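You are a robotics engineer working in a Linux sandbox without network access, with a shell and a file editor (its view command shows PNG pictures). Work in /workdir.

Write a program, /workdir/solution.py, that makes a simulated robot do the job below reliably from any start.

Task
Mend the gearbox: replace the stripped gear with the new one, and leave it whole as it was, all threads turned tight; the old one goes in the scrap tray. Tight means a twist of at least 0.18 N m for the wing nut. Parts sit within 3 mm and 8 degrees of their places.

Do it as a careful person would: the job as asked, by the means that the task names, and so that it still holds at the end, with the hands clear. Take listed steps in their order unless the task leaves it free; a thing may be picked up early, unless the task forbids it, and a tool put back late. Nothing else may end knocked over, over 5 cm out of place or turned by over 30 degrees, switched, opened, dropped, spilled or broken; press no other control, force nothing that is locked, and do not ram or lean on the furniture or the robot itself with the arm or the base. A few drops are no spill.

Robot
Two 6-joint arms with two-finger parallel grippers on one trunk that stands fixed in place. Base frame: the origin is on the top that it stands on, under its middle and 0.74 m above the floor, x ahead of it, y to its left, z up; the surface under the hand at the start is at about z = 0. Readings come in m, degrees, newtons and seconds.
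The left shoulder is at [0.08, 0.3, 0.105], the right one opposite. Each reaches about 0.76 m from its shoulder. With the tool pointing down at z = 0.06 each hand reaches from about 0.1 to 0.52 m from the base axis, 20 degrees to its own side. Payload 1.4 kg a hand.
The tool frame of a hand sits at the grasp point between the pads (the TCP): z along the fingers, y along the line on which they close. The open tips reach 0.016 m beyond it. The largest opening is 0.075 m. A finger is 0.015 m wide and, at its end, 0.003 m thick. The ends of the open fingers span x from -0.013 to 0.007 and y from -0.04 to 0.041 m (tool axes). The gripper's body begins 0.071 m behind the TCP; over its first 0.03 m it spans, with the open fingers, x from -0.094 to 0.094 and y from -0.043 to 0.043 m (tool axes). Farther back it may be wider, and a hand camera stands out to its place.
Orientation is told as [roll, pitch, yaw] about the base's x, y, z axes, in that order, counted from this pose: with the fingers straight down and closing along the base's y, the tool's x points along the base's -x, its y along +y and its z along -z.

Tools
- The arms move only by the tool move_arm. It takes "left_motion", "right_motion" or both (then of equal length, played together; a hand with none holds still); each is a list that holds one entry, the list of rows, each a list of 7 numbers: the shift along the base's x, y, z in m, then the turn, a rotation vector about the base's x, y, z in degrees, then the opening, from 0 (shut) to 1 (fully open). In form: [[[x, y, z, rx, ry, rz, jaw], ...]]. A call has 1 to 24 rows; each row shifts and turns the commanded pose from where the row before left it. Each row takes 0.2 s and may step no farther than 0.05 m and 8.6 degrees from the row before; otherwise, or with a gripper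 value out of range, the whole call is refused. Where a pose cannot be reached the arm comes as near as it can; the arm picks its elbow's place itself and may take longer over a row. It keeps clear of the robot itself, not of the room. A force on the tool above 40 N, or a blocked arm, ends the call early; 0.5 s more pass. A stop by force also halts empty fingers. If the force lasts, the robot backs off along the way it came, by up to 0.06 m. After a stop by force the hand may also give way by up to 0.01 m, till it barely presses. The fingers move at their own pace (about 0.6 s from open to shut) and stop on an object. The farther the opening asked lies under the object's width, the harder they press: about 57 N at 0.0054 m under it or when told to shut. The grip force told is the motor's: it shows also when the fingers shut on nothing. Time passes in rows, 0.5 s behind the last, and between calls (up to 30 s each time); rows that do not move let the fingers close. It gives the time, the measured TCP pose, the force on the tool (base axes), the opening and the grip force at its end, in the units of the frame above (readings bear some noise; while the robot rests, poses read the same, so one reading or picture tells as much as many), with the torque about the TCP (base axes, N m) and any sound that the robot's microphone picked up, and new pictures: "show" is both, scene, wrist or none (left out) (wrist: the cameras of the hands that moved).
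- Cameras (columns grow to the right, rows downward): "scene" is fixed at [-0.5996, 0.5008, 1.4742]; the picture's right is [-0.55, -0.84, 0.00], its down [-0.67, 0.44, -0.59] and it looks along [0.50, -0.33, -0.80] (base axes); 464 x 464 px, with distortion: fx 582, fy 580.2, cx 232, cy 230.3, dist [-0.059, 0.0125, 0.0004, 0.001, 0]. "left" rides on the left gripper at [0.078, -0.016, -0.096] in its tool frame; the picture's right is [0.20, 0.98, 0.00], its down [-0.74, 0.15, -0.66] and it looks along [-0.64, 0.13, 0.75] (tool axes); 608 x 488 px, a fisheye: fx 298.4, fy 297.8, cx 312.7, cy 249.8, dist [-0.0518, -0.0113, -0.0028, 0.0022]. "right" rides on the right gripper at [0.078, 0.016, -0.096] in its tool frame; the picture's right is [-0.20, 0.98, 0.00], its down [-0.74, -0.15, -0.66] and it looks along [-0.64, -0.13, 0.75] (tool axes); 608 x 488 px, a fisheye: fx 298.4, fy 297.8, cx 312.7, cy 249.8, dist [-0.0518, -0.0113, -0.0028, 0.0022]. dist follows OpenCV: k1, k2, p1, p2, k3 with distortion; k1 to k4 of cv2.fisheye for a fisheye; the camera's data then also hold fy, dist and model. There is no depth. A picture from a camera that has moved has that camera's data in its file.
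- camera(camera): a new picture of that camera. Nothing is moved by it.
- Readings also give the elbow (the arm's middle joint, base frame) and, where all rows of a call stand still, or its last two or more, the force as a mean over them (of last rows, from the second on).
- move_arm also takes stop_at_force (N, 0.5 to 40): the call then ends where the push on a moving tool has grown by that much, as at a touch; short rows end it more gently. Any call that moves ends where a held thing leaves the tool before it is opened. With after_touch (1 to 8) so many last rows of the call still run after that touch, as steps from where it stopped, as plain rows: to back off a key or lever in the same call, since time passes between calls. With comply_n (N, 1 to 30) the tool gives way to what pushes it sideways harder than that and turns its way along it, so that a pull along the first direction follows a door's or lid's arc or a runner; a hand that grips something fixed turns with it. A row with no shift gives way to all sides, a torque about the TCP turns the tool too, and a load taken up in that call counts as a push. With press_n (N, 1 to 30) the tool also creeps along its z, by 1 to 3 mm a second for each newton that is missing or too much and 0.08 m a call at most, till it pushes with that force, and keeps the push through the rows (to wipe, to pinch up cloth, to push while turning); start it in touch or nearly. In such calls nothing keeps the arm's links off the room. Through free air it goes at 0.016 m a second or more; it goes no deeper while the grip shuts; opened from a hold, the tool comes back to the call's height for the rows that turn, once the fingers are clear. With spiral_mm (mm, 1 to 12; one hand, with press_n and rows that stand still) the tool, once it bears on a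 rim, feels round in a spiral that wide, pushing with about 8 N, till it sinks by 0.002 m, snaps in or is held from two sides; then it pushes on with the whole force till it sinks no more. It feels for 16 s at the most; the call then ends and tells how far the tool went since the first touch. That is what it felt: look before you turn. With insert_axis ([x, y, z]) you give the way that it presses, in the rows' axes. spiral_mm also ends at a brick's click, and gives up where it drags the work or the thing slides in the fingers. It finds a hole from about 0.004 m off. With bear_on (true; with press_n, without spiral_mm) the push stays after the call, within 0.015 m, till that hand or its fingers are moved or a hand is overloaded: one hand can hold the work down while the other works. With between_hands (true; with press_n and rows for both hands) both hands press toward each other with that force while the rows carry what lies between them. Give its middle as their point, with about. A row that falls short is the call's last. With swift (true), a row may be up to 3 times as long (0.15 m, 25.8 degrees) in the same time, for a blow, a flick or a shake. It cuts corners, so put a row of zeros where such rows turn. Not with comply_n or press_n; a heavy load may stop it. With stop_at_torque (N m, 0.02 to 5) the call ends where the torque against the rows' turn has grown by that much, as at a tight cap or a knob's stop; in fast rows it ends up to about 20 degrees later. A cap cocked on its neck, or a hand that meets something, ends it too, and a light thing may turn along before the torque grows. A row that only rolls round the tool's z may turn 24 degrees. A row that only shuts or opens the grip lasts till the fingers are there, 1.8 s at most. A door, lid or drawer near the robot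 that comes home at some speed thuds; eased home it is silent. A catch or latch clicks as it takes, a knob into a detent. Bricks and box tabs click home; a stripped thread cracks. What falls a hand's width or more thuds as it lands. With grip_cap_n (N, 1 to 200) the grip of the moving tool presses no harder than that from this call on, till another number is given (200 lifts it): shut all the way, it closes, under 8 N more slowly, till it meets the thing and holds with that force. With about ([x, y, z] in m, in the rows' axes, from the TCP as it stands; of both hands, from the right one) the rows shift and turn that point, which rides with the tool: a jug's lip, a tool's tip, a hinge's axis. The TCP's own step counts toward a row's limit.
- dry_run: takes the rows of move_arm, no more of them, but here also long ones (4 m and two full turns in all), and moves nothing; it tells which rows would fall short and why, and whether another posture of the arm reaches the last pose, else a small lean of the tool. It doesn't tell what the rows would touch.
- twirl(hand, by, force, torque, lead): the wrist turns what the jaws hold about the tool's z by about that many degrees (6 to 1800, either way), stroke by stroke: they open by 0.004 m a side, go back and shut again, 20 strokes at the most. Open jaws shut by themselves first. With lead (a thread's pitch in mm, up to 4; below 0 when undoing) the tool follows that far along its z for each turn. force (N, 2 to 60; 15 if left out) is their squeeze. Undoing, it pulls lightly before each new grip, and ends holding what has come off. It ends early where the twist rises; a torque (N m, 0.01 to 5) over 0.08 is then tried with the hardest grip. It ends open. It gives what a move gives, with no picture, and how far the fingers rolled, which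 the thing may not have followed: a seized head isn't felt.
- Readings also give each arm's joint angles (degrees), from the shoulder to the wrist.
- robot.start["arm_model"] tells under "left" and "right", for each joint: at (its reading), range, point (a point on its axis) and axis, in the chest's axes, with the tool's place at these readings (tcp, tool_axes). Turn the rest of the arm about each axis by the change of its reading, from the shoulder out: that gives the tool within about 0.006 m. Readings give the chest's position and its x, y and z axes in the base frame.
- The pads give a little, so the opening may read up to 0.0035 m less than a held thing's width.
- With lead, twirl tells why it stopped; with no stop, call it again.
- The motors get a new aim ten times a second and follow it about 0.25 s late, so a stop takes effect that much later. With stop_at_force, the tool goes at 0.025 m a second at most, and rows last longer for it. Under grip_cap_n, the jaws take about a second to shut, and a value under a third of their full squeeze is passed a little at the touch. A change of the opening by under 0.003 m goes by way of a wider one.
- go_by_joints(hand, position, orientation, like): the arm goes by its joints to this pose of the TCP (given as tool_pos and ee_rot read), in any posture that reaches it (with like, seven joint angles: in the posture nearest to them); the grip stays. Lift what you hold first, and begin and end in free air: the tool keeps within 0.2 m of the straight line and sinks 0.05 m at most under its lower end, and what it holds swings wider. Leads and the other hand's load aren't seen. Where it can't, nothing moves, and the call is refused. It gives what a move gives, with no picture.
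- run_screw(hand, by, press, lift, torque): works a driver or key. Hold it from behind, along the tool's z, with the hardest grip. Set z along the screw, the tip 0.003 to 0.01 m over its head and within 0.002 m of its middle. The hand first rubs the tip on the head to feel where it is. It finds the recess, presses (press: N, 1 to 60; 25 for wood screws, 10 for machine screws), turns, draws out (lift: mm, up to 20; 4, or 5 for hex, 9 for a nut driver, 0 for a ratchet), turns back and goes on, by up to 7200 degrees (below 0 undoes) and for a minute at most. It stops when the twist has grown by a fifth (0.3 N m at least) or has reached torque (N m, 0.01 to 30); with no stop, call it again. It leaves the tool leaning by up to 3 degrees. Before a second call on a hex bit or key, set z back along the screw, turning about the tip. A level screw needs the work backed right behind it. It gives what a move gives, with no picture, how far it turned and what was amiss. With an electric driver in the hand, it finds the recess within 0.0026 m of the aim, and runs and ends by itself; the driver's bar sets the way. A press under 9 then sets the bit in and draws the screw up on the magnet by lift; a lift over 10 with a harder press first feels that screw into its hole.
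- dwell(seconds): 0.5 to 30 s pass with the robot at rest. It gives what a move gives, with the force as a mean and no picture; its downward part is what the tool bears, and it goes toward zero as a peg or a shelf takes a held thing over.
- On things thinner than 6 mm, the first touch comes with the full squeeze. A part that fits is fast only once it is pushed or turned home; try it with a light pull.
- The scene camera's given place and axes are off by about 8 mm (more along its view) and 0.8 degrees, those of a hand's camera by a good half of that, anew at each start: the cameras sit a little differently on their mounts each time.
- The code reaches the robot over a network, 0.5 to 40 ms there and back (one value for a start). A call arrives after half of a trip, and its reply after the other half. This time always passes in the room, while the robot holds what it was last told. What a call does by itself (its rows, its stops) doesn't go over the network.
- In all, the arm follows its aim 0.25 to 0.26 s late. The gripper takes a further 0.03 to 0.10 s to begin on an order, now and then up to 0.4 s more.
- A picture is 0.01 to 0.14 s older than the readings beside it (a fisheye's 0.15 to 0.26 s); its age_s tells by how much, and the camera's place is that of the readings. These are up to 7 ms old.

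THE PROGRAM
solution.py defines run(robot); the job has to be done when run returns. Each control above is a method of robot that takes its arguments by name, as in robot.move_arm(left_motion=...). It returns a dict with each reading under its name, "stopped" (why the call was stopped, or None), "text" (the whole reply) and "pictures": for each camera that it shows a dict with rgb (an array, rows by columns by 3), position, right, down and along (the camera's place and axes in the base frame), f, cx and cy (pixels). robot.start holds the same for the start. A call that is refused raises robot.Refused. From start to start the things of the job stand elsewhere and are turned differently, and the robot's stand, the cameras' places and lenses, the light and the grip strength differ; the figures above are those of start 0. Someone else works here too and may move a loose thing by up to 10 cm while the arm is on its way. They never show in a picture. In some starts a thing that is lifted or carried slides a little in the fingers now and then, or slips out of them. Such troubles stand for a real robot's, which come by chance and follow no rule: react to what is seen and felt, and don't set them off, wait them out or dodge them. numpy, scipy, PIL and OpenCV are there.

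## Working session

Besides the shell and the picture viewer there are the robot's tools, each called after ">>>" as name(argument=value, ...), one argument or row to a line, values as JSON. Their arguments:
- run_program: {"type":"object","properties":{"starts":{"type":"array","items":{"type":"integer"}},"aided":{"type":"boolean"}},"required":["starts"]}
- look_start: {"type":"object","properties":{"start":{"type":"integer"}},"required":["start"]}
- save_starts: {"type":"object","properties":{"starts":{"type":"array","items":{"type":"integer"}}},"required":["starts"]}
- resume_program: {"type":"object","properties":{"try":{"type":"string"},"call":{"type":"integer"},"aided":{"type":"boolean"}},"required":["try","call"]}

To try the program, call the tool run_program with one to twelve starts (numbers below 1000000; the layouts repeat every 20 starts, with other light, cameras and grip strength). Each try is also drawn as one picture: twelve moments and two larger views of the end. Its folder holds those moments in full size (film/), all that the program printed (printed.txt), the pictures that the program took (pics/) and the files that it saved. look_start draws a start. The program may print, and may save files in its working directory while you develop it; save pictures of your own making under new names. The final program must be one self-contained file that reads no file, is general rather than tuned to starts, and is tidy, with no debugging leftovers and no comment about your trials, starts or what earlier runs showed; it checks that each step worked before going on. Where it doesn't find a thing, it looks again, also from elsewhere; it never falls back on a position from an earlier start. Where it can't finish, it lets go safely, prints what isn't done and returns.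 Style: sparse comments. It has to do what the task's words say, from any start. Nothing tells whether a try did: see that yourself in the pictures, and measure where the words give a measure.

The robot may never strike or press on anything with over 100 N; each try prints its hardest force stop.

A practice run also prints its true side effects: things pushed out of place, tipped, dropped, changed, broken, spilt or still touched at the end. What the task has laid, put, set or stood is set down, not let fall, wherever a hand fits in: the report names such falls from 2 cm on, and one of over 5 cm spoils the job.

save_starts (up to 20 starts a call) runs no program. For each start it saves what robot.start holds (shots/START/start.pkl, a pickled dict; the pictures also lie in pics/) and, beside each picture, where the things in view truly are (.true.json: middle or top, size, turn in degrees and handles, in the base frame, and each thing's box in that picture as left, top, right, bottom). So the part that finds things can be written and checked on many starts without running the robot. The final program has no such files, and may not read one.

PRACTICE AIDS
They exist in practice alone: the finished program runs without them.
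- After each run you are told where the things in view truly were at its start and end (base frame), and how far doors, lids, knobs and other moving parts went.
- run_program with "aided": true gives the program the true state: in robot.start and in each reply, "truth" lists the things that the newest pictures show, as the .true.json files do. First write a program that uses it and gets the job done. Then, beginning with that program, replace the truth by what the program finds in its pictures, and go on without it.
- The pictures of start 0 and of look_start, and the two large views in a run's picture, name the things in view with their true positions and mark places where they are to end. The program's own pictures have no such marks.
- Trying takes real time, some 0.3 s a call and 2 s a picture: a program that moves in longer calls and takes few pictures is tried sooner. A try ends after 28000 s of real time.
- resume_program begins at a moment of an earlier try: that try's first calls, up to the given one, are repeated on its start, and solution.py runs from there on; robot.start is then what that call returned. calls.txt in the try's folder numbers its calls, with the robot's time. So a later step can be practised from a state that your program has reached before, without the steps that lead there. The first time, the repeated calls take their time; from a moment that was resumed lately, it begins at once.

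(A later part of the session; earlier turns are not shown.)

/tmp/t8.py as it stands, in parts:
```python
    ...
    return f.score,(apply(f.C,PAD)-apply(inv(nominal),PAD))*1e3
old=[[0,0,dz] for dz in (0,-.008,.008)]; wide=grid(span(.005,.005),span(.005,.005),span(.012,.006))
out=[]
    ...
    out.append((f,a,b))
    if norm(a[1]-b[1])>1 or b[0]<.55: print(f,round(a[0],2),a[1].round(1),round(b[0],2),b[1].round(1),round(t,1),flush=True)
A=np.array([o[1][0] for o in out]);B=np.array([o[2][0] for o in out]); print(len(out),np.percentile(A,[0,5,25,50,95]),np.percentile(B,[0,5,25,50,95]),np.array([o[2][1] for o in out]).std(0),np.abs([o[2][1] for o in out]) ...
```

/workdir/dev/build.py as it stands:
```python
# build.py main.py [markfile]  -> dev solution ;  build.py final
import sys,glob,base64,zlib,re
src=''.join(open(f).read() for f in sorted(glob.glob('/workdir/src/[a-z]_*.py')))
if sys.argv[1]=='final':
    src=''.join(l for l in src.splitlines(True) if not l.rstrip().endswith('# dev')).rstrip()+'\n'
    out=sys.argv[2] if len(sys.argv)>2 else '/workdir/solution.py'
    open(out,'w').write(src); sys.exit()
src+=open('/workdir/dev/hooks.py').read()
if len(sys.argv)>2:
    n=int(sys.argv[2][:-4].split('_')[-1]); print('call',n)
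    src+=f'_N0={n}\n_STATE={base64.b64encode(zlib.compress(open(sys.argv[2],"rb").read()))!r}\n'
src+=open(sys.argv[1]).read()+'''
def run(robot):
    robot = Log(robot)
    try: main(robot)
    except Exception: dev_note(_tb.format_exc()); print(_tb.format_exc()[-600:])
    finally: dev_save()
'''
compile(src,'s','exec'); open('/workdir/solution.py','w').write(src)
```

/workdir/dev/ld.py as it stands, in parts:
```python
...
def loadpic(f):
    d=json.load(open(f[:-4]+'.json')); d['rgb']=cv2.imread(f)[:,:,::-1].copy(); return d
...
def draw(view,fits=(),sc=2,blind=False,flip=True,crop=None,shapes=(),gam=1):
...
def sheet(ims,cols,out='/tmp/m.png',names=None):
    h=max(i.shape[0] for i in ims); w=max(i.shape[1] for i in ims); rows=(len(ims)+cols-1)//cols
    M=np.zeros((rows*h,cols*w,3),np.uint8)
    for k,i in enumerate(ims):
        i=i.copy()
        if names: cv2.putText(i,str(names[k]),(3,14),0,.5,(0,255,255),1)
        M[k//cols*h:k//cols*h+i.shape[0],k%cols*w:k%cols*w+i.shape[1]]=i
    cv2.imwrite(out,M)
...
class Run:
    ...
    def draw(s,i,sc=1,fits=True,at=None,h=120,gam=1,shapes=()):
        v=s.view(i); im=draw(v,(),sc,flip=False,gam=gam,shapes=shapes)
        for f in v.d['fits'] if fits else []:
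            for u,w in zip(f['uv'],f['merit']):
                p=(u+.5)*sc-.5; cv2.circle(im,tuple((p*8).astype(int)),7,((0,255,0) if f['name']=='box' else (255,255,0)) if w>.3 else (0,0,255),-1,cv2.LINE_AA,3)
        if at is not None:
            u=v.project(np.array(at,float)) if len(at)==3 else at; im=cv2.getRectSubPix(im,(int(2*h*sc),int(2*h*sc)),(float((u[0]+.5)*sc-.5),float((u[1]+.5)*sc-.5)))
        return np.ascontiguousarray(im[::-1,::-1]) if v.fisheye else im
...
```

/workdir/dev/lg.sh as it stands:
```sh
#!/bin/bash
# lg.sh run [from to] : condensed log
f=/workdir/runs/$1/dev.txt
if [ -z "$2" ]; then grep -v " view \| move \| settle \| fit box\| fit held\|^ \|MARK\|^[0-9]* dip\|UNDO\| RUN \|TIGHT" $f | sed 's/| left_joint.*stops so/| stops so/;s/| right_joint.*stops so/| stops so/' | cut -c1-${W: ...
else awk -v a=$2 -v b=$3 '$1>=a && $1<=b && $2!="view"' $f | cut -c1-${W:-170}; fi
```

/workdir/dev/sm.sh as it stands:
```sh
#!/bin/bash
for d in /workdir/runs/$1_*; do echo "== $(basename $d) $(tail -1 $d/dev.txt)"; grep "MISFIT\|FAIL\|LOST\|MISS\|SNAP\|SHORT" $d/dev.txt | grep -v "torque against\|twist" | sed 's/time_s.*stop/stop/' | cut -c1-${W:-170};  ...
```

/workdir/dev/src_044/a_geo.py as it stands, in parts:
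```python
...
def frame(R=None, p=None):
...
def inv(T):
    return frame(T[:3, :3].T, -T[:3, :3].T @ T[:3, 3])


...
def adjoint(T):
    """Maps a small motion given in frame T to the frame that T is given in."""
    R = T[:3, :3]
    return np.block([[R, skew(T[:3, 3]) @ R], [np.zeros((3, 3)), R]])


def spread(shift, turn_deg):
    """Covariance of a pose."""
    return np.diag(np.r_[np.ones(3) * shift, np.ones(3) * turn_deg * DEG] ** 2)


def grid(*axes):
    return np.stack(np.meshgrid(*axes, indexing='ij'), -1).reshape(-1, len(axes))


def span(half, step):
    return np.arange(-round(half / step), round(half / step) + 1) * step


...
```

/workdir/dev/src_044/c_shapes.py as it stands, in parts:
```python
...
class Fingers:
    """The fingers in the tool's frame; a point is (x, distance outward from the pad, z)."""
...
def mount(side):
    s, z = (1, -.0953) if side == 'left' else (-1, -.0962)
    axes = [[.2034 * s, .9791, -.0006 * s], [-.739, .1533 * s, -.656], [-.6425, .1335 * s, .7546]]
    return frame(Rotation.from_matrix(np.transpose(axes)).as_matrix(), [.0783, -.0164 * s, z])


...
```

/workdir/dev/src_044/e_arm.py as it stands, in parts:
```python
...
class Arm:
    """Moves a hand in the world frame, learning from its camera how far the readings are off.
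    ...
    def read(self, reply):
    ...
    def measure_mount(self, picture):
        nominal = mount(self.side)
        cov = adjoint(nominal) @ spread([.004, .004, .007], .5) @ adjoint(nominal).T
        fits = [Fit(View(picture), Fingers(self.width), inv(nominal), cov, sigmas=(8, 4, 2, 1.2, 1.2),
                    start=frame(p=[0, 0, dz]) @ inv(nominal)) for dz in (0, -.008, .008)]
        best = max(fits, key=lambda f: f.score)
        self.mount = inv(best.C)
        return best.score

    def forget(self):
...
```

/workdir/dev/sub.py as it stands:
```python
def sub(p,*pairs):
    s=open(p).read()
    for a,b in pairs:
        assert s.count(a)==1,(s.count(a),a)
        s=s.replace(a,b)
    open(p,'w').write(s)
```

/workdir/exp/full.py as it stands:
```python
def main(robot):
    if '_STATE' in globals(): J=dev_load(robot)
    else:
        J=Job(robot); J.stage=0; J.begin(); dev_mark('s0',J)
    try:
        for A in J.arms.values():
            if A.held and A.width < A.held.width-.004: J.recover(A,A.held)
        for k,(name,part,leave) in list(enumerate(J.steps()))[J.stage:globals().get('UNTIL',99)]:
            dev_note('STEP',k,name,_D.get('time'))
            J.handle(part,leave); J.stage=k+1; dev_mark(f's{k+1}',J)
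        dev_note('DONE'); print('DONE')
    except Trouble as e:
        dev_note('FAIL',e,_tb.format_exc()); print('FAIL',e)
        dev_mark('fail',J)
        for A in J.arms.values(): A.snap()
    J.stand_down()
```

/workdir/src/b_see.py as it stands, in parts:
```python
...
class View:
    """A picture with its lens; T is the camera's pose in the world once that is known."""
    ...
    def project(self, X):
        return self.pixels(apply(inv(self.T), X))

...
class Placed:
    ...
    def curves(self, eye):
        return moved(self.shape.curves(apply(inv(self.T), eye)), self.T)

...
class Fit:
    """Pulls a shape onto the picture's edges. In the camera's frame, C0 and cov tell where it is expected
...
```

```bash
cd /workdir && sed -i 's/wide=grid(span(.005,.005),span(.005,.005),span(.012,.006))/wide=grid(span(.01,.005),span(.01,.005),span(.012,.006))/; s/b\[0\]<.55/b[0]<.8/' /tmp/t8.py && time python /tmp/t8.py
```

```text
runs/045_start198/pics/000_left.png 0.68 [-5.  -6.5 11.3] 0.93 [-6.7 -5.3  3.8] 0.8
runs/045_start198/pics/000_right.png 0.74 [  1.8  -1.3 -10.7] 0.74 [  1.8  -1.3 -10.8] 0.8
shots/1/pics/000_left.png 0.79 [-1.1 -0.  11.9] 0.79 [-1.1  0.  11.9] 0.8
shots/1/pics/000_right.png 0.77 [1.  0.2 1.5] 0.77 [1.  0.2 1.5] 0.8
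shots/1026/pics/000_right.png 0.79 [-2.7 -0.   0.7] 0.79 [-2.7 -0.   0.7] 0.9
shots/15/pics/000_right.png 0.78 [1.9 3.5 7.8] 0.78 [1.9 3.5 7.8] 0.8
shots/170/pics/000_right.png 0.47 [-7.4 -0.4  2. ] 0.89 [-8.9  0.8 -4.9] 0.8
192 [0.4703 0.8292 0.9014 0.9241 0.9515] [0.7374 0.8422 0.9038 0.9253 0.9517] [3.013  2.7628 5.5892] [ 8.8879  8.3896 12.7143]
real	2m46.390s
user	2m45.406s
sys	0m1.044s
```

```bash
cd /workdir && python - <<'E'
exec(open('dev/sub.py').read())
sub('src/e_arm.py',
('''        nominal = mount(self.side)
        cov = adjoint(nominal) @ spread([.004, .004, .007], .5) @ adjoint(nominal).T
        fits = [Fit(View(picture), Fingers(self.width), inv(nominal), cov, sigmas=(8, 4, 2, 1.2, 1.2),
                    start=frame(p=[0, 0, dz]) @ inv(nominal)) for dz in (0, -.008, .008)]
        best = max(fits, key=lambda f: f.score)
        self.mount = inv(best.C)
        return best.score
''','''        """Finds how the camera sits on the hand from the fingers in its picture."""
        view, nominal = View(picture), mount(self.side)
        cov = adjoint(nominal) @ spread([.004, .004, .007], .5) @ adjoint(nominal).T
        fits = [Fit(view, Fingers(self.width), inv(nominal), cov, start=frame(p=shift) @ inv(nominal))
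                for shift in grid(span(.01, .005), span(.01, .005), span(.012, .006))]
        self.mount = inv(max(fits, key=lambda fit: fit.score).C)
'''))
E
cat > /tmp/t9.py <<'E'
exec(open('dev/ld.py').read())
ims=[];names=[]
for f in ('runs/045_start198/pics/000_left.png','runs/045_start198/pics/000_right.png','shots/170/pics/000_right.png','shots/1/pics/000_left.png','shots/1/pics/000_right.png','shots/15/pics/000_right.png'):
    side='left' if 'left' in f else 'right'; pic=loadpic(f)
    A=Arm.__new__(Arm); A.side,A.width=side,.075; A.measure_mount(pic)
    v=View(pic); v.T=A.mount; u=v.project(np.array([0,0,-.012]))
    X=np.vstack([c[0] for c in Fingers(.075).curves(A.mount[:3,3])])
    im=draw(v,(),1.3,shapes=[X],gam=.7,crop=(u,190)); ims.append(im[100:380]); names.append(f)
sheet(ims,3,names=names)
E
python /tmp/t9.py
```

```text
(no output)
```

View /tmp/m.png

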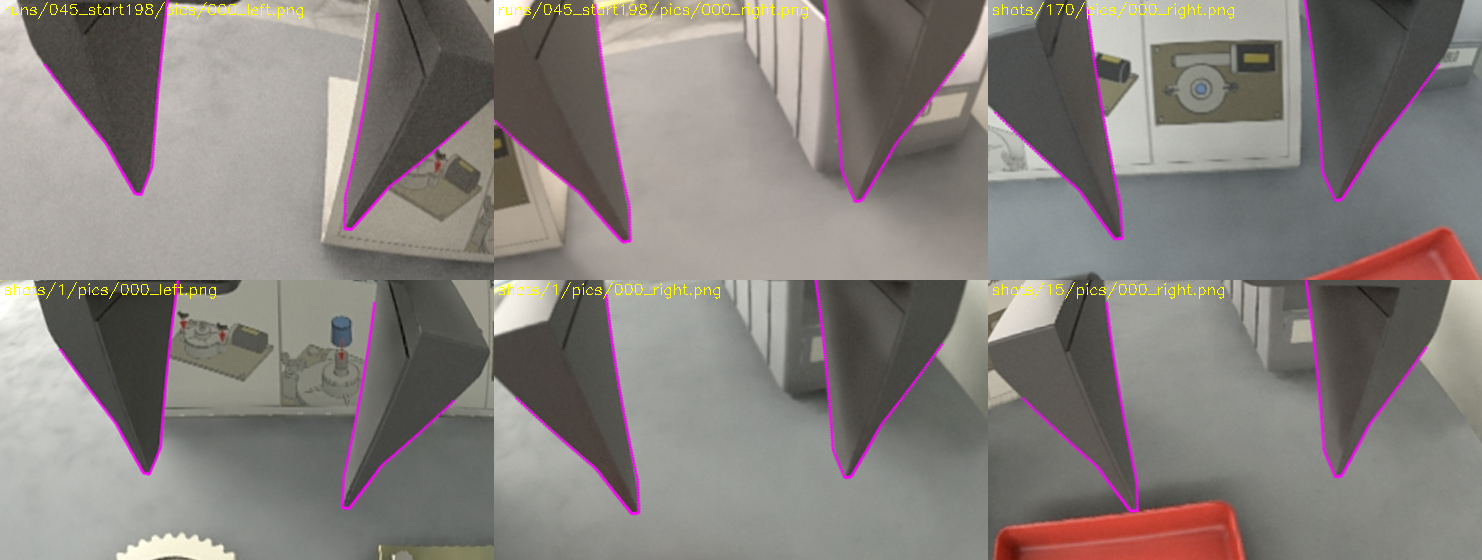

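```bash
cd /workdir && rm -rf dev/src_046 && cp -r src dev/src_046 && python dev/build.py final dev/final_046.py && python dev/build.py exp/full.py
```

```text
(no output)
```

>>> run_program(
  starts=[198,170,204,207,208,209,210,211,212,213,214,217],
)

```text
start 198: the program ran to its end; ended at 1020 s after 555 calls; force stops 0; side effects: none; picture: runs/047_start198/film.png
truly, at the start (base frame, m): new gear middle [0.231, 0.348, 0.018], turned 31.0 degrees; gearbox cover middle [0.26, 0.1, 0.072], turned -90.0 degrees; wing nut middle [0.26, 0.173, 0.073], turned -90.0 degrees; wing nut middle [0.26, 0.027, 0.073], turned -90.0 degrees; spline cap middle [0.26, 0.1, 0.108], turned -90.0 degrees; scrap tray top [0.27, -0.22, 0.004], turned -90.0 degrees; scrap tray middle [0.27, -0.22, 0.015], turned -90.0 degrees; parts bin middle [0.615, -0.43, 0.063], turned -88.0 degrees; leaflet middle [0.557, 0.041, 0.133], turned -87.0 degrees
truly, at the end (base frame, m): gearbox cover middle [0.261, 0.101, 0.072], turned -90.0 degrees; wing nut middle [0.26, 0.173, 0.073], turned -90.0 degrees; wing nut middle [0.26, 0.027, 0.073], turned 80.0 degrees; spline cap middle [0.26, 0.1, 0.108], turned -94.0 degrees; stripped gear middle [0.275, -0.217, 0.022], turned -136.0 degrees; scrap tray top [0.27, -0.22, 0.004], turned -90.0 degrees; scrap tray middle [0.27, -0.22, 0.015], turned -90.0 degrees; parts bin middle [0.615, -0.43, 0.063], turned -88.0 degrees
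DONE

start 170: the program ran to its end; ended at 1008 s after 553 calls; force stops 0; side effects: none; picture: runs/047_start170/film.png
truly, at the start (base frame, m): new gear middle [0.26, 0.182, 0.018], turned 27.0 degrees; gearbox cover middle [0.31, -0.05, 0.072], turned -90.0 degrees; wing nut middle [0.31, 0.023, 0.073], turned -90.0 degrees; wing nut middle [0.31, -0.123, 0.073], turned -90.0 degrees; spline cap middle [0.31, -0.05, 0.108], turned -90.0 degrees; scrap tray top [0.32, -0.37, 0.004], turned -90.0 degrees; scrap tray middle [0.32, -0.37, 0.015], turned -90.0 degrees; leaflet middle [0.631, -0.196, 0.133], turned -102.0 degrees; parts bin middle [0.665, -0.58, 0.063], turned -88.0 degrees
truly, at the end (base frame, m): gearbox cover middle [0.311, -0.051, 0.072], turned -90.0 degrees; wing nut middle [0.31, 0.023, 0.073], turned -83.0 degrees; spline cap middle [0.31, -0.05, 0.108], turned -92.0 degrees; stripped gear middle [0.321, -0.369, 0.022], turned -147.0 degrees; scrap tray top [0.32, -0.37, 0.004], turned -90.0 degrees; scrap tray middle [0.32, -0.37, 0.015], turned -90.0 degrees; leaflet middle [0.631, -0.196, 0.133], turned -102.0 degrees
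DONE

start 204: the program ran to its end; ended at 1086 s after 597 calls; force stops 0; side effects: none; picture: runs/047_start204/film.png
truly, at the start (base frame, m): new gear middle [0.166, 0.222, 0.018], turned 91.0 degrees; gearbox cover middle [0.31, -0.05, 0.072], turned -90.0 degrees; wing nut middle [0.31, 0.023, 0.073], turned -90.0 degrees; wing nut middle [0.31, -0.123, 0.073], turned -90.0 degrees; spline cap middle [0.31, -0.05, 0.108], turned -90.0 degrees; scrap tray top [0.32, -0.37, 0.004], turned -90.0 degrees; scrap tray middle [0.32, -0.37, 0.015], turned -90.0 degrees; leaflet middle [0.564, -0.121, 0.133], turned -86.0 degrees; parts bin middle [0.665, -0.58, 0.063], turned -88.0 degrees
truly, at the end (base frame, m): gearbox cover middle [0.311, -0.051, 0.072], turned -90.0 degrees; wing nut middle [0.31, 0.023, 0.073], turned 96.0 degrees; wing nut middle [0.31, -0.123, 0.073], turned -91.0 degrees; spline cap middle [0.31, -0.05, 0.108], turned -90.0 degrees; stripped gear middle [0.318, -0.371, 0.022], turned -150.0 degrees; scrap tray top [0.32, -0.37, 0.004], turned -90.0 degrees; scrap tray middle [0.32, -0.37, 0.015], turned -90.0 degrees; leaflet middle [0.564, -0.121, 0.133], turned -86.0 degrees; parts bin middle [0.665, -0.58, 0.063], turned -88.0 degrees
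DONE

start 207: the program ran to its end; ended at 1043 s after 587 calls; force stops 0; side effects: none; picture: runs/047_start207/film.png
truly, at the start (base frame, m): new gear middle [0.305, 0.205, 0.018], turned -171.0 degrees; gearbox cover middle [0.31, 0.0, 0.072], turned -90.0 degrees; wing nut middle [0.31, 0.073, 0.073], turned -90.0 degrees; wing nut middle [0.31, -0.073, 0.073], turned -90.0 degrees; spline cap middle [0.31, 0.0, 0.108], turned -90.0 degrees; scrap tray top [0.32, -0.32, 0.004], turned -90.0 degrees; scrap tray middle [0.32, -0.32, 0.015], turned -90.0 degrees; leaflet middle [0.596, -0.135, 0.133], turned -83.0 degrees; parts bin middle [0.665, -0.53, 0.063], turned -88.0 degrees
truly, at the end (base frame, m): gearbox cover middle [0.31, 0.001, 0.072], turned -90.0 degrees; wing nut middle [0.31, 0.073, 0.073], turned -90.0 degrees; wing nut middle [0.31, -0.073, 0.073], turned -91.0 degrees; spline cap middle [0.31, 0.0, 0.108], turned -91.0 degrees; stripped gear middle [0.323, -0.319, 0.022], turned -141.0 degrees; scrap tray top [0.32, -0.32, 0.004], turned -90.0 degrees; scrap tray middle [0.32, -0.32, 0.015], turned -90.0 degrees; leaflet middle [0.596, -0.135, 0.133], turned -83.0 degrees
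DONE

start 208: the program ran to its end; ended at 968 s after 519 calls; force stops 0; side effects: none; picture: runs/047_start208/film.png
truly, at the start (base frame, m): new gear middle [0.437, 0.369, 0.018], turned 110.0 degrees; gearbox cover middle [0.36, 0.1, 0.072], turned -90.0 degrees; wing nut middle [0.36, 0.173, 0.073], turned -90.0 degrees; wing nut middle [0.36, 0.027, 0.073], turned -90.0 degrees; spline cap middle [0.36, 0.1, 0.108], turned -90.0 degrees; scrap tray top [0.37, -0.22, 0.004], turned -90.0 degrees; scrap tray middle [0.37, -0.22, 0.015], turned -90.0 degrees; leaflet middle [0.685, 0.073, 0.133], turned -84.0 degrees; parts bin middle [0.715, -0.43, 0.063], turned -88.0 degrees
truly, at the end (base frame, m): gearbox cover middle [0.36, 0.101, 0.072], turned -90.0 degrees; wing nut middle [0.35, 0.23, 0.008], turned 76.0 degrees; wing nut middle [0.36, 0.027, 0.073], turned -88.0 degrees; spline cap middle [0.21, 0.058, 0.016], turned -114.0 degrees; stripped gear middle [0.38, -0.215, 0.022], turned -128.0 degrees; scrap tray top [0.37, -0.22, 0.004], turned -90.0 degrees; scrap tray middle [0.37, -0.22, 0.015], turned -90.0 degrees; parts bin middle [0.715, -0.43, 0.063], turned -88.0 degrees
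FAIL the first wing nut is out of reach

start 209: the program ran to its end; ended at 1051 s after 591 calls; force stops 0; side effects: none; picture: runs/047_start209/film.png
truly, at the start (base frame, m): new gear middle [0.263, 0.416, 0.018], turned 9.0 degrees; gearbox cover middle [0.36, 0.1, 0.072], turned -90.0 degrees; wing nut middle [0.36, 0.173, 0.073], turned -90.0 degrees; wing nut middle [0.36, 0.027, 0.073], turned -90.0 degrees; spline cap middle [0.36, 0.1, 0.108], turned -90.0 degrees; scrap tray top [0.37, -0.22, 0.004], turned -90.0 degrees; scrap tray middle [0.37, -0.22, 0.015], turned -90.0 degrees; parts bin middle [0.715, -0.43, 0.063], turned -88.0 degrees; leaflet middle [0.659, -0.029, 0.133], turned -79.0 degrees
truly, at the end (base frame, m): gearbox cover middle [0.361, 0.1, 0.072], turned -90.0 degrees; wing nut middle [0.36, 0.173, 0.073], turned 126.0 degrees; wing nut middle [0.36, 0.027, 0.073], turned -93.0 degrees; spline cap middle [0.36, 0.1, 0.108], turned -90.0 degrees; stripped gear middle [0.378, -0.216, 0.022], turned -127.0 degrees; scrap tray top [0.37, -0.22, 0.004], turned -90.0 degrees; scrap tray middle [0.37, -0.22, 0.015], turned -90.0 degrees
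DONE

start 210: the program ran to its end; ended at 1016 s after 569 calls; force stops 0; side effects: none; picture: runs/047_start210/film.png
truly, at the start (base frame, m): new gear middle [0.26, 0.182, 0.018], turned 27.0 degrees; gearbox cover middle [0.31, -0.05, 0.072], turned -90.0 degrees; wing nut middle [0.31, 0.023, 0.073], turned -90.0 degrees; wing nut middle [0.31, -0.123, 0.073], turned -90.0 degrees; spline cap middle [0.31, -0.05, 0.108], turned -90.0 degrees; scrap tray top [0.32, -0.37, 0.004], turned -90.0 degrees; scrap tray middle [0.32, -0.37, 0.015], turned -90.0 degrees; leaflet middle [0.631, -0.196, 0.133], turned -102.0 degrees; parts bin middle [0.665, -0.58, 0.063], turned -88.0 degrees
truly, at the end (base frame, m): gearbox cover middle [0.31, -0.051, 0.072], turned -90.0 degrees; wing nut middle [0.31, 0.023, 0.073], turned -89.0 degrees; wing nut middle [0.31, -0.123, 0.073], turned -89.0 degrees; spline cap middle [0.31, -0.05, 0.108], turned -89.0 degrees; stripped gear middle [0.32, -0.369, 0.022], turned -152.0 degrees; scrap tray top [0.32, -0.37, 0.004], turned -90.0 degrees; scrap tray middle [0.32, -0.37, 0.015], turned -90.0 degrees; leaflet middle [0.631, -0.196, 0.133], turned -102.0 degrees; parts bin middle [0.665, -0.58, 0.063], turned -88.0 degrees
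DONE

start 211: the program ran to its end; ended at 1039 s after 581 calls; force stops 0; side effects: none; picture: runs/047_start211/film.png
truly, at the start (base frame, m): new gear middle [0.313, 0.246, 0.018], turned 108.0 degrees; gearbox cover middle [0.31, -0.05, 0.072], turned -90.0 degrees; wing nut middle [0.31, 0.023, 0.073], turned -90.0 degrees; wing nut middle [0.31, -0.123, 0.073], turned -90.0 degrees; spline cap middle [0.31, -0.05, 0.108], turned -90.0 degrees; scrap tray top [0.32, -0.37, 0.004], turned -90.0 degrees; scrap tray middle [0.32, -0.37, 0.015], turned -90.0 degrees; leaflet middle [0.605, -0.002, 0.133], turned -80.0 degrees; parts bin middle [0.665, -0.58, 0.063], turned -88.0 degrees
truly, at the end (base frame, m): gearbox cover middle [0.311, -0.051, 0.072], turned -90.0 degrees; wing nut middle [0.31, 0.023, 0.073], turned -86.0 degrees; wing nut middle [0.31, -0.123, 0.073], turned -91.0 degrees; spline cap middle [0.31, -0.05, 0.108], turned -91.0 degrees; stripped gear middle [0.32, -0.372, 0.022], turned -148.0 degrees; scrap tray top [0.32, -0.37, 0.004], turned -90.0 degrees; scrap tray middle [0.32, -0.37, 0.015], turned -90.0 degrees
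DONE

start 212: the program ran to its end; ended at 996 s after 551 calls; force stops 0; side effects: none; picture: runs/047_start212/film.png
truly, at the start (base frame, m): new gear middle [0.376, 0.345, 0.018], turned 30.0 degrees; gearbox cover middle [0.31, 0.1, 0.072], turned -90.0 degrees; wing nut middle [0.31, 0.173, 0.073], turned -90.0 degrees; wing nut middle [0.31, 0.027, 0.073], turned -90.0 degrees; spline cap middle [0.31, 0.1, 0.108], turned -90.0 degrees; scrap tray top [0.32, -0.22, 0.004], turned -90.0 degrees; scrap tray middle [0.32, -0.22, 0.015], turned -90.0 degrees; parts bin middle [0.665, -0.43, 0.063], turned -88.0 degrees; leaflet middle [0.563, -0.007, 0.133], turned -96.0 degrees
truly, at the end (base frame, m): gearbox cover middle [0.311, 0.1, 0.072], turned -90.0 degrees; wing nut middle [0.31, 0.173, 0.073], turned -87.0 degrees; wing nut middle [0.31, 0.027, 0.073], turned 87.0 degrees; spline cap middle [0.31, 0.1, 0.108], turned -91.0 degrees; stripped gear middle [0.324, -0.222, 0.022], turned -128.0 degrees; scrap tray top [0.32, -0.22, 0.004], turned -90.0 degrees; scrap tray middle [0.32, -0.22, 0.015], turned -90.0 degrees; parts bin middle [0.665, -0.43, 0.063], turned -88.0 degrees
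DONE

start 213: the program ran to its end; ended at 1071 s after 594 calls; force stops 0; side effects: none; picture: runs/047_start213/film.png
truly, at the start (base frame, m): new gear middle [0.364, 0.242, 0.018], turned -126.0 degrees; gearbox cover middle [0.31, 0.0, 0.072], turned -90.0 degrees; wing nut middle [0.31, 0.073, 0.073], turned -90.0 degrees; wing nut middle [0.31, -0.073, 0.073], turned -90.0 degrees; spline cap middle [0.31, 0.0, 0.108], turned -90.0 degrees; scrap tray top [0.32, -0.32, 0.004], turned -90.0 degrees; scrap tray middle [0.32, -0.32, 0.015], turned -90.0 degrees; leaflet middle [0.61, -0.101, 0.133], turned -83.0 degrees; parts bin middle [0.665, -0.53, 0.063], turned -88.0 degrees
truly, at the end (base frame, m): gearbox cover middle [0.31, 0.001, 0.072], turned -90.0 degrees; wing nut middle [0.31, 0.073, 0.073], turned -85.0 degrees; wing nut middle [0.31, -0.073, 0.073], turned -96.0 degrees; spline cap middle [0.31, 0.0, 0.108], turned -91.0 degrees; stripped gear middle [0.319, -0.318, 0.022], turned -143.0 degrees; scrap tray top [0.32, -0.32, 0.004], turned -90.0 degrees; scrap tray middle [0.32, -0.32, 0.015], turned -90.0 degrees; parts bin middle [0.665, -0.53, 0.063], turned -88.0 degrees; leaflet middle [0.61, -0.101, 0.133], turned -83.0 degrees
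DONE

start 214: the program ran to its end; ended at 1060 s after 566 calls; force stops 0; side effects: none; picture: runs/047_start214/film.png
truly, at the start (base frame, m): new gear middle [0.271, 0.335, 0.018], turned -62.0 degrees; gearbox cover middle [0.26, 0.1, 0.072], turned -90.0 degrees; wing nut middle [0.26, 0.173, 0.073], turned -90.0 degrees; wing nut middle [0.26, 0.027, 0.073], turned -90.0 degrees; spline cap middle [0.26, 0.1, 0.108], turned -90.0 degrees; scrap tray top [0.27, -0.22, 0.004], turned -90.0 degrees; scrap tray middle [0.27, -0.22, 0.015], turned -90.0 degrees; parts bin middle [0.615, -0.43, 0.063], turned -88.0 degrees; leaflet middle [0.598, 0.065, 0.133], turned -81.0 degrees
truly, at the end (base frame, m): gearbox cover middle [0.261, 0.1, 0.072], turned -90.0 degrees; wing nut middle [0.26, 0.173, 0.073], turned -87.0 degrees; wing nut middle [0.26, 0.027, 0.073], turned 81.0 degrees; spline cap middle [0.26, 0.1, 0.108], turned -92.0 degrees; stripped gear middle [0.273, -0.22, 0.022], turned -133.0 degrees; scrap tray top [0.27, -0.22, 0.004], turned -90.0 degrees; scrap tray middle [0.27, -0.22, 0.015], turned -90.0 degrees; parts bin middle [0.615, -0.43, 0.063], turned -88.0 degrees
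DONE

start 217: the program ran to its end; ended at 1051 s after 568 calls; force stops 0; side effects: none; picture: runs/047_start217/film.png
truly, at the start (base frame, m): new gear middle [0.279, 0.184, 0.018], turned -111.0 degrees; gearbox cover middle [0.26, 0.0, 0.072], turned -90.0 degrees; wing nut middle [0.26, 0.073, 0.073], turned -90.0 degrees; wing nut middle [0.26, -0.073, 0.073], turned -90.0 degrees; spline cap middle [0.26, 0.0, 0.108], turned -90.0 degrees; scrap tray top [0.27, -0.32, 0.004], turned -90.0 degrees; scrap tray middle [0.27, -0.32, 0.015], turned -90.0 degrees; leaflet middle [0.565, 0.012, 0.133], turned -94.0 degrees; parts bin middle [0.615, -0.53, 0.063], turned -88.0 degrees
truly, at the end (base frame, m): gearbox cover middle [0.261, 0.0, 0.072], turned -90.0 degrees; wing nut middle [0.26, 0.073, 0.073], turned -90.0 degrees; wing nut middle [0.26, -0.073, 0.073], turned -88.0 degrees; spline cap middle [0.26, 0.0, 0.108], turned -91.0 degrees; stripped gear middle [0.272, -0.317, 0.022], turned 166.0 degrees; scrap tray top [0.27, -0.32, 0.004], turned -90.0 degrees; scrap tray middle [0.27, -0.32, 0.015], turned -90.0 degrees; parts bin middle [0.615, -0.53, 0.063], turned -88.0 degrees
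DONE
```

```bash
cd /workdir; W=150 dev/lg.sh 047_start208 | tail -70; ls runs/047_start208 | head -50
```

```text
319 fit bearing 0.8 198 [-19.09 253.7    0.55  -0.01   0.02   0.  ]
320 GRASP True [ -1.   1.  18.  -1.  -3. -34.] lean 3 clear 12
322 fit bearing 0.89 199 [-18.43 253.93  -0.52   0.07  -0.05  -0.  ]
325 TOUCH -2.7 [-0.7, 0.4, 2.4]
326 fit bearing 0.83 199 [-18.14 253.85  -1.74  -0.15   0.1    0.  ]
329 HELD 0.5
341 ENTER bearing [  0.1   0.  107.    1.5   3.5   0.6]
343 SEAT bearing [-0.  -0.1 69.1 -0.6 -0.   0.3] [3.5, -2.6, 7.5] []
347 fit shaft bearing 0.8 162 [-0.24  0.23  0.45 -0.15 -0.04  0.  ]
347 STEP 8 fit the cover 554.4
349 fit cover 0.72 433 [-78.6  380.7    0.61  -0.37   0.22  40.23]
350 GRASP True [-2. -0. 30. -0. -6.  0.] lean 6 clear 107
352 fit cover 0.67 426 [-77.56 380.11   0.62   0.02   0.46  40.3 ]
354 fit cover 0.61 410 [-78.39 380.92   0.88   0.04   0.39  40.48]
359 HELD 1.0
371 ENTER cover [ -0.1  -0.3 108.2   1.2   3.8   0. ]
377 SEAT cover [-0.2  0.7 56.2  0.  -0.   0.2] [4.8, -4.5, 5.1] []
381 fit shaft cover 0.6 347 [   0.06    1.17   -0.6     0.37   -0.62 -179.99]
381 STEP 9 fit the second wing nut 597.6
383 fit second wing nut 0.62 186 [-119.51   33.65   -0.08    0.38    0.28 -129.51]
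384 GRASP True [  0.   3.  19.  -9.  -9. -90.] lean 12 clear 13
386 fit second wing nut 0.68 179 [-119.56   34.79   -0.57    0.02    0.11   53.71]
389 TOUCH -2.0 [0.0, 0.2, 1.7]
390 fit second wing nut 0.52 170 [-120.22   35.75   -1.31    0.07   -0.     54.05]
394 HELD 0.0
409 PULL 0.7 [-6.7, 5.1, -8.7] []
460 SHORT time_s: 804.2 | left_tool_pos: [0.3585, 0.0243, 0.0845] | left_ee_rot: [-0.1, -13.3, -45.0] | left_force: [1.2, -0.1, 0.0] | left_moment: [-
471 fit shaft second wing nut 0.7 151 [-0.34 -0.5   0.    0.21 -0.16  2.46]
471 STEP 10 fit the first wing nut 815.2
472 ANCHOR [-1.6  1.5 -2.9] [-0.1  0.   0.   0.7 -0.2 -0.1 -0.1] None
474 fit first wing nut 0.1 179 [  -6.96  160.96   -1.07    0.08    0.05 -164.95]
474 fit first wing nut 0.43 181 [ -2.81 127.82  -0.74   0.22   0.1   51.8 ]
476 fit first wing nut 0.11 183 [-17.08 163.42   0.32   0.02  -0.02  35.57]
476 fit first wing nut 0.41 181 [ -2.61 128.82   0.07  -0.2    0.01  52.62]
478 fit first wing nut 0.14 181 [-13.42 156.03  -1.68   0.15  -0.09  46.66]
478 fit first wing nut 0.31 184 [-70.11  99.16  10.2    0.03  -0.11  30.84]
480 fit first wing nut 0.12 169 [-14.09 163.18  -0.49  -0.02   0.02  23.79]
480 fit first wing nut 0.43 169 [-10.66 130.28   0.8   -0.13   0.11 -80.49]
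481 GRASP False [  0.  -0.  21.   6.   6. -90.] lean 8 clear 6
483 fit first wing nut 0.31 161 [-14.56 115.64   0.87   0.27  -0.33  90.7 ]
485 fit first wing nut 0.3 182 [-15.05 121.93  -0.02   0.03   0.05 117.46]
485 fit first wing nut 0.37 179 [  7.92 122.03  -1.32   0.12   0.17  63.62]
487 fit first wing nut 0.33 181 [-15.68 132.25  -0.99  -0.12   0.1   29.54]
487 fit first wing nut 0.36 178 [  6.8  121.11   0.12  -0.01   0.06  65.41]
489 fit first wing nut 0.39 175 [-11.32 121.84  -0.92   0.02   0.    64.37]
489 ELSEWHERE the first wing nut is out of reach
492 fit first wing nut 0.37 165 [-12.28 129.77   0.42  -0.03   0.03   8.41]
492 ELSEWHERE the first wing nut is out of reach
495 fit first wing nut 0.32 209 [-12.58 115.58   0.14  -0.02  -0.09 -94.46]
495 fit first wing nut 0.38 178 [  7.29 122.36   0.16   0.14   0.13  64.92]
497 fit first wing nut 0.31 179 [-11.28 124.06   1.35  -0.09   0.14  33.15]
497 fit first wing nut 0.31 186 [-70.77  99.28   9.82   0.05  -0.11  48.85]
499 fit first wing nut 0.36 177 [-11.76 121.5   -0.71   0.02   0.05  65.74]
499 fit first wing nut 0.4 174 [-75.27 103.67  11.13   0.05  -0.02 122.86]
501 fit first wing nut 0.38 174 [-14.41 119.4   -0.27   0.02   0.    82.67]
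501 ELSEWHERE the first wing nut is out of reach
503 fit first wing nut 0.38 167 [-15.79 129.26  -0.23   0.05   0.04  10.  ]
503 ELSEWHERE the first wing nut is out of reach
506 fit first wing nut 0.29 180 [-12.78 121.57  -0.29  -0.03   0.12  64.13]
506 fit first wing nut 0.35 177 [  6.82 122.08   0.01   0.04   0.03  60.86]
508 fit first wing nut 0.31 190 [-18.37 131.51   0.21  -0.11   0.04 101.28]
508 fit first wing nut 0.29 185 [-69.31  99.17  10.15   0.     0.    41.42]
510 fit first wing nut 0.38 175 [-12.02 121.86  -0.19  -0.02   0.02  63.67]
510 ELSEWHERE the first wing nut is out of reach
513 fit first wing nut 0.38 175 [-11.67 130.4    0.13   0.01  -0.03  27.78]
513 ELSEWHERE the first wing nut is out of reach
513 FAIL the first wing nut is out of reach Traceback (most recent call last):
<run_path>.Elsewhere: the first wing nut is out of reach

519 real 2057 sim 967.7
calls.txt
dev.txt
film
film.png
log.pkl
mark_fail_513.pkl
mark_lost_290.pkl
mark_s0_34.pkl
mark_s10_471.pkl
mark_s1_53.pkl
mark_s2_118.pkl
mark_s3_180.pkl
mark_s4_199.pkl
mark_s5_216.pkl
mark_s6_239.pkl
mark_s7_274.pkl
mark_s8_347.pkl
mark_s9_381.pkl
pics
printed.txt
solution.py
```

```bash
cd /workdir; dev/sm.sh 047 | grep -v "SNAP\|torque grew" | cut -c1-200 | head -120
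```

```text
== 047_start170 553 real 2266 sim 1008.0
== 047_start198 555 real 2256 sim 1019.5
== 047_start204 597 real 2301 sim 1086.2
== 047_start207 587 real 2277 sim 1042.7
== 047_start208 519 real 2057 sim 967.7
290 SHORT stopped in row 9 (left hand): the held thing left the tool; the commanded pose is now the measured one
290 LOST bearing [0.0082 0.1224 0.1364] w: [0.0638, -0.2988, 0.369]
513 FAIL the first wing nut is out of reach Traceback (most recent call last):
== 047_start209 591 real 2216 sim 1051.1
192 SHORT stopped in row 13 (left hand): the held thing left the tool; the commanded pose is now the measured one
192 LOST cover [-0.0046  0.0007  0.17  ] lbow: [0.0841, -0.3158, 0.3689]
== 047_start210 569 real 2141 sim 1016.5
== 047_start211 581 real 2277 sim 1039.5
== 047_start212 551 real 2121 sim 996.2
== 047_start213 594 real 2269 sim 1071.1
114 LOST first wing nut [-0.1243  0.0949  0.0402] 0.075
== 047_start214 566 real 2258 sim 1059.5
== 047_start217 568 real 2275 sim 1051.0
```

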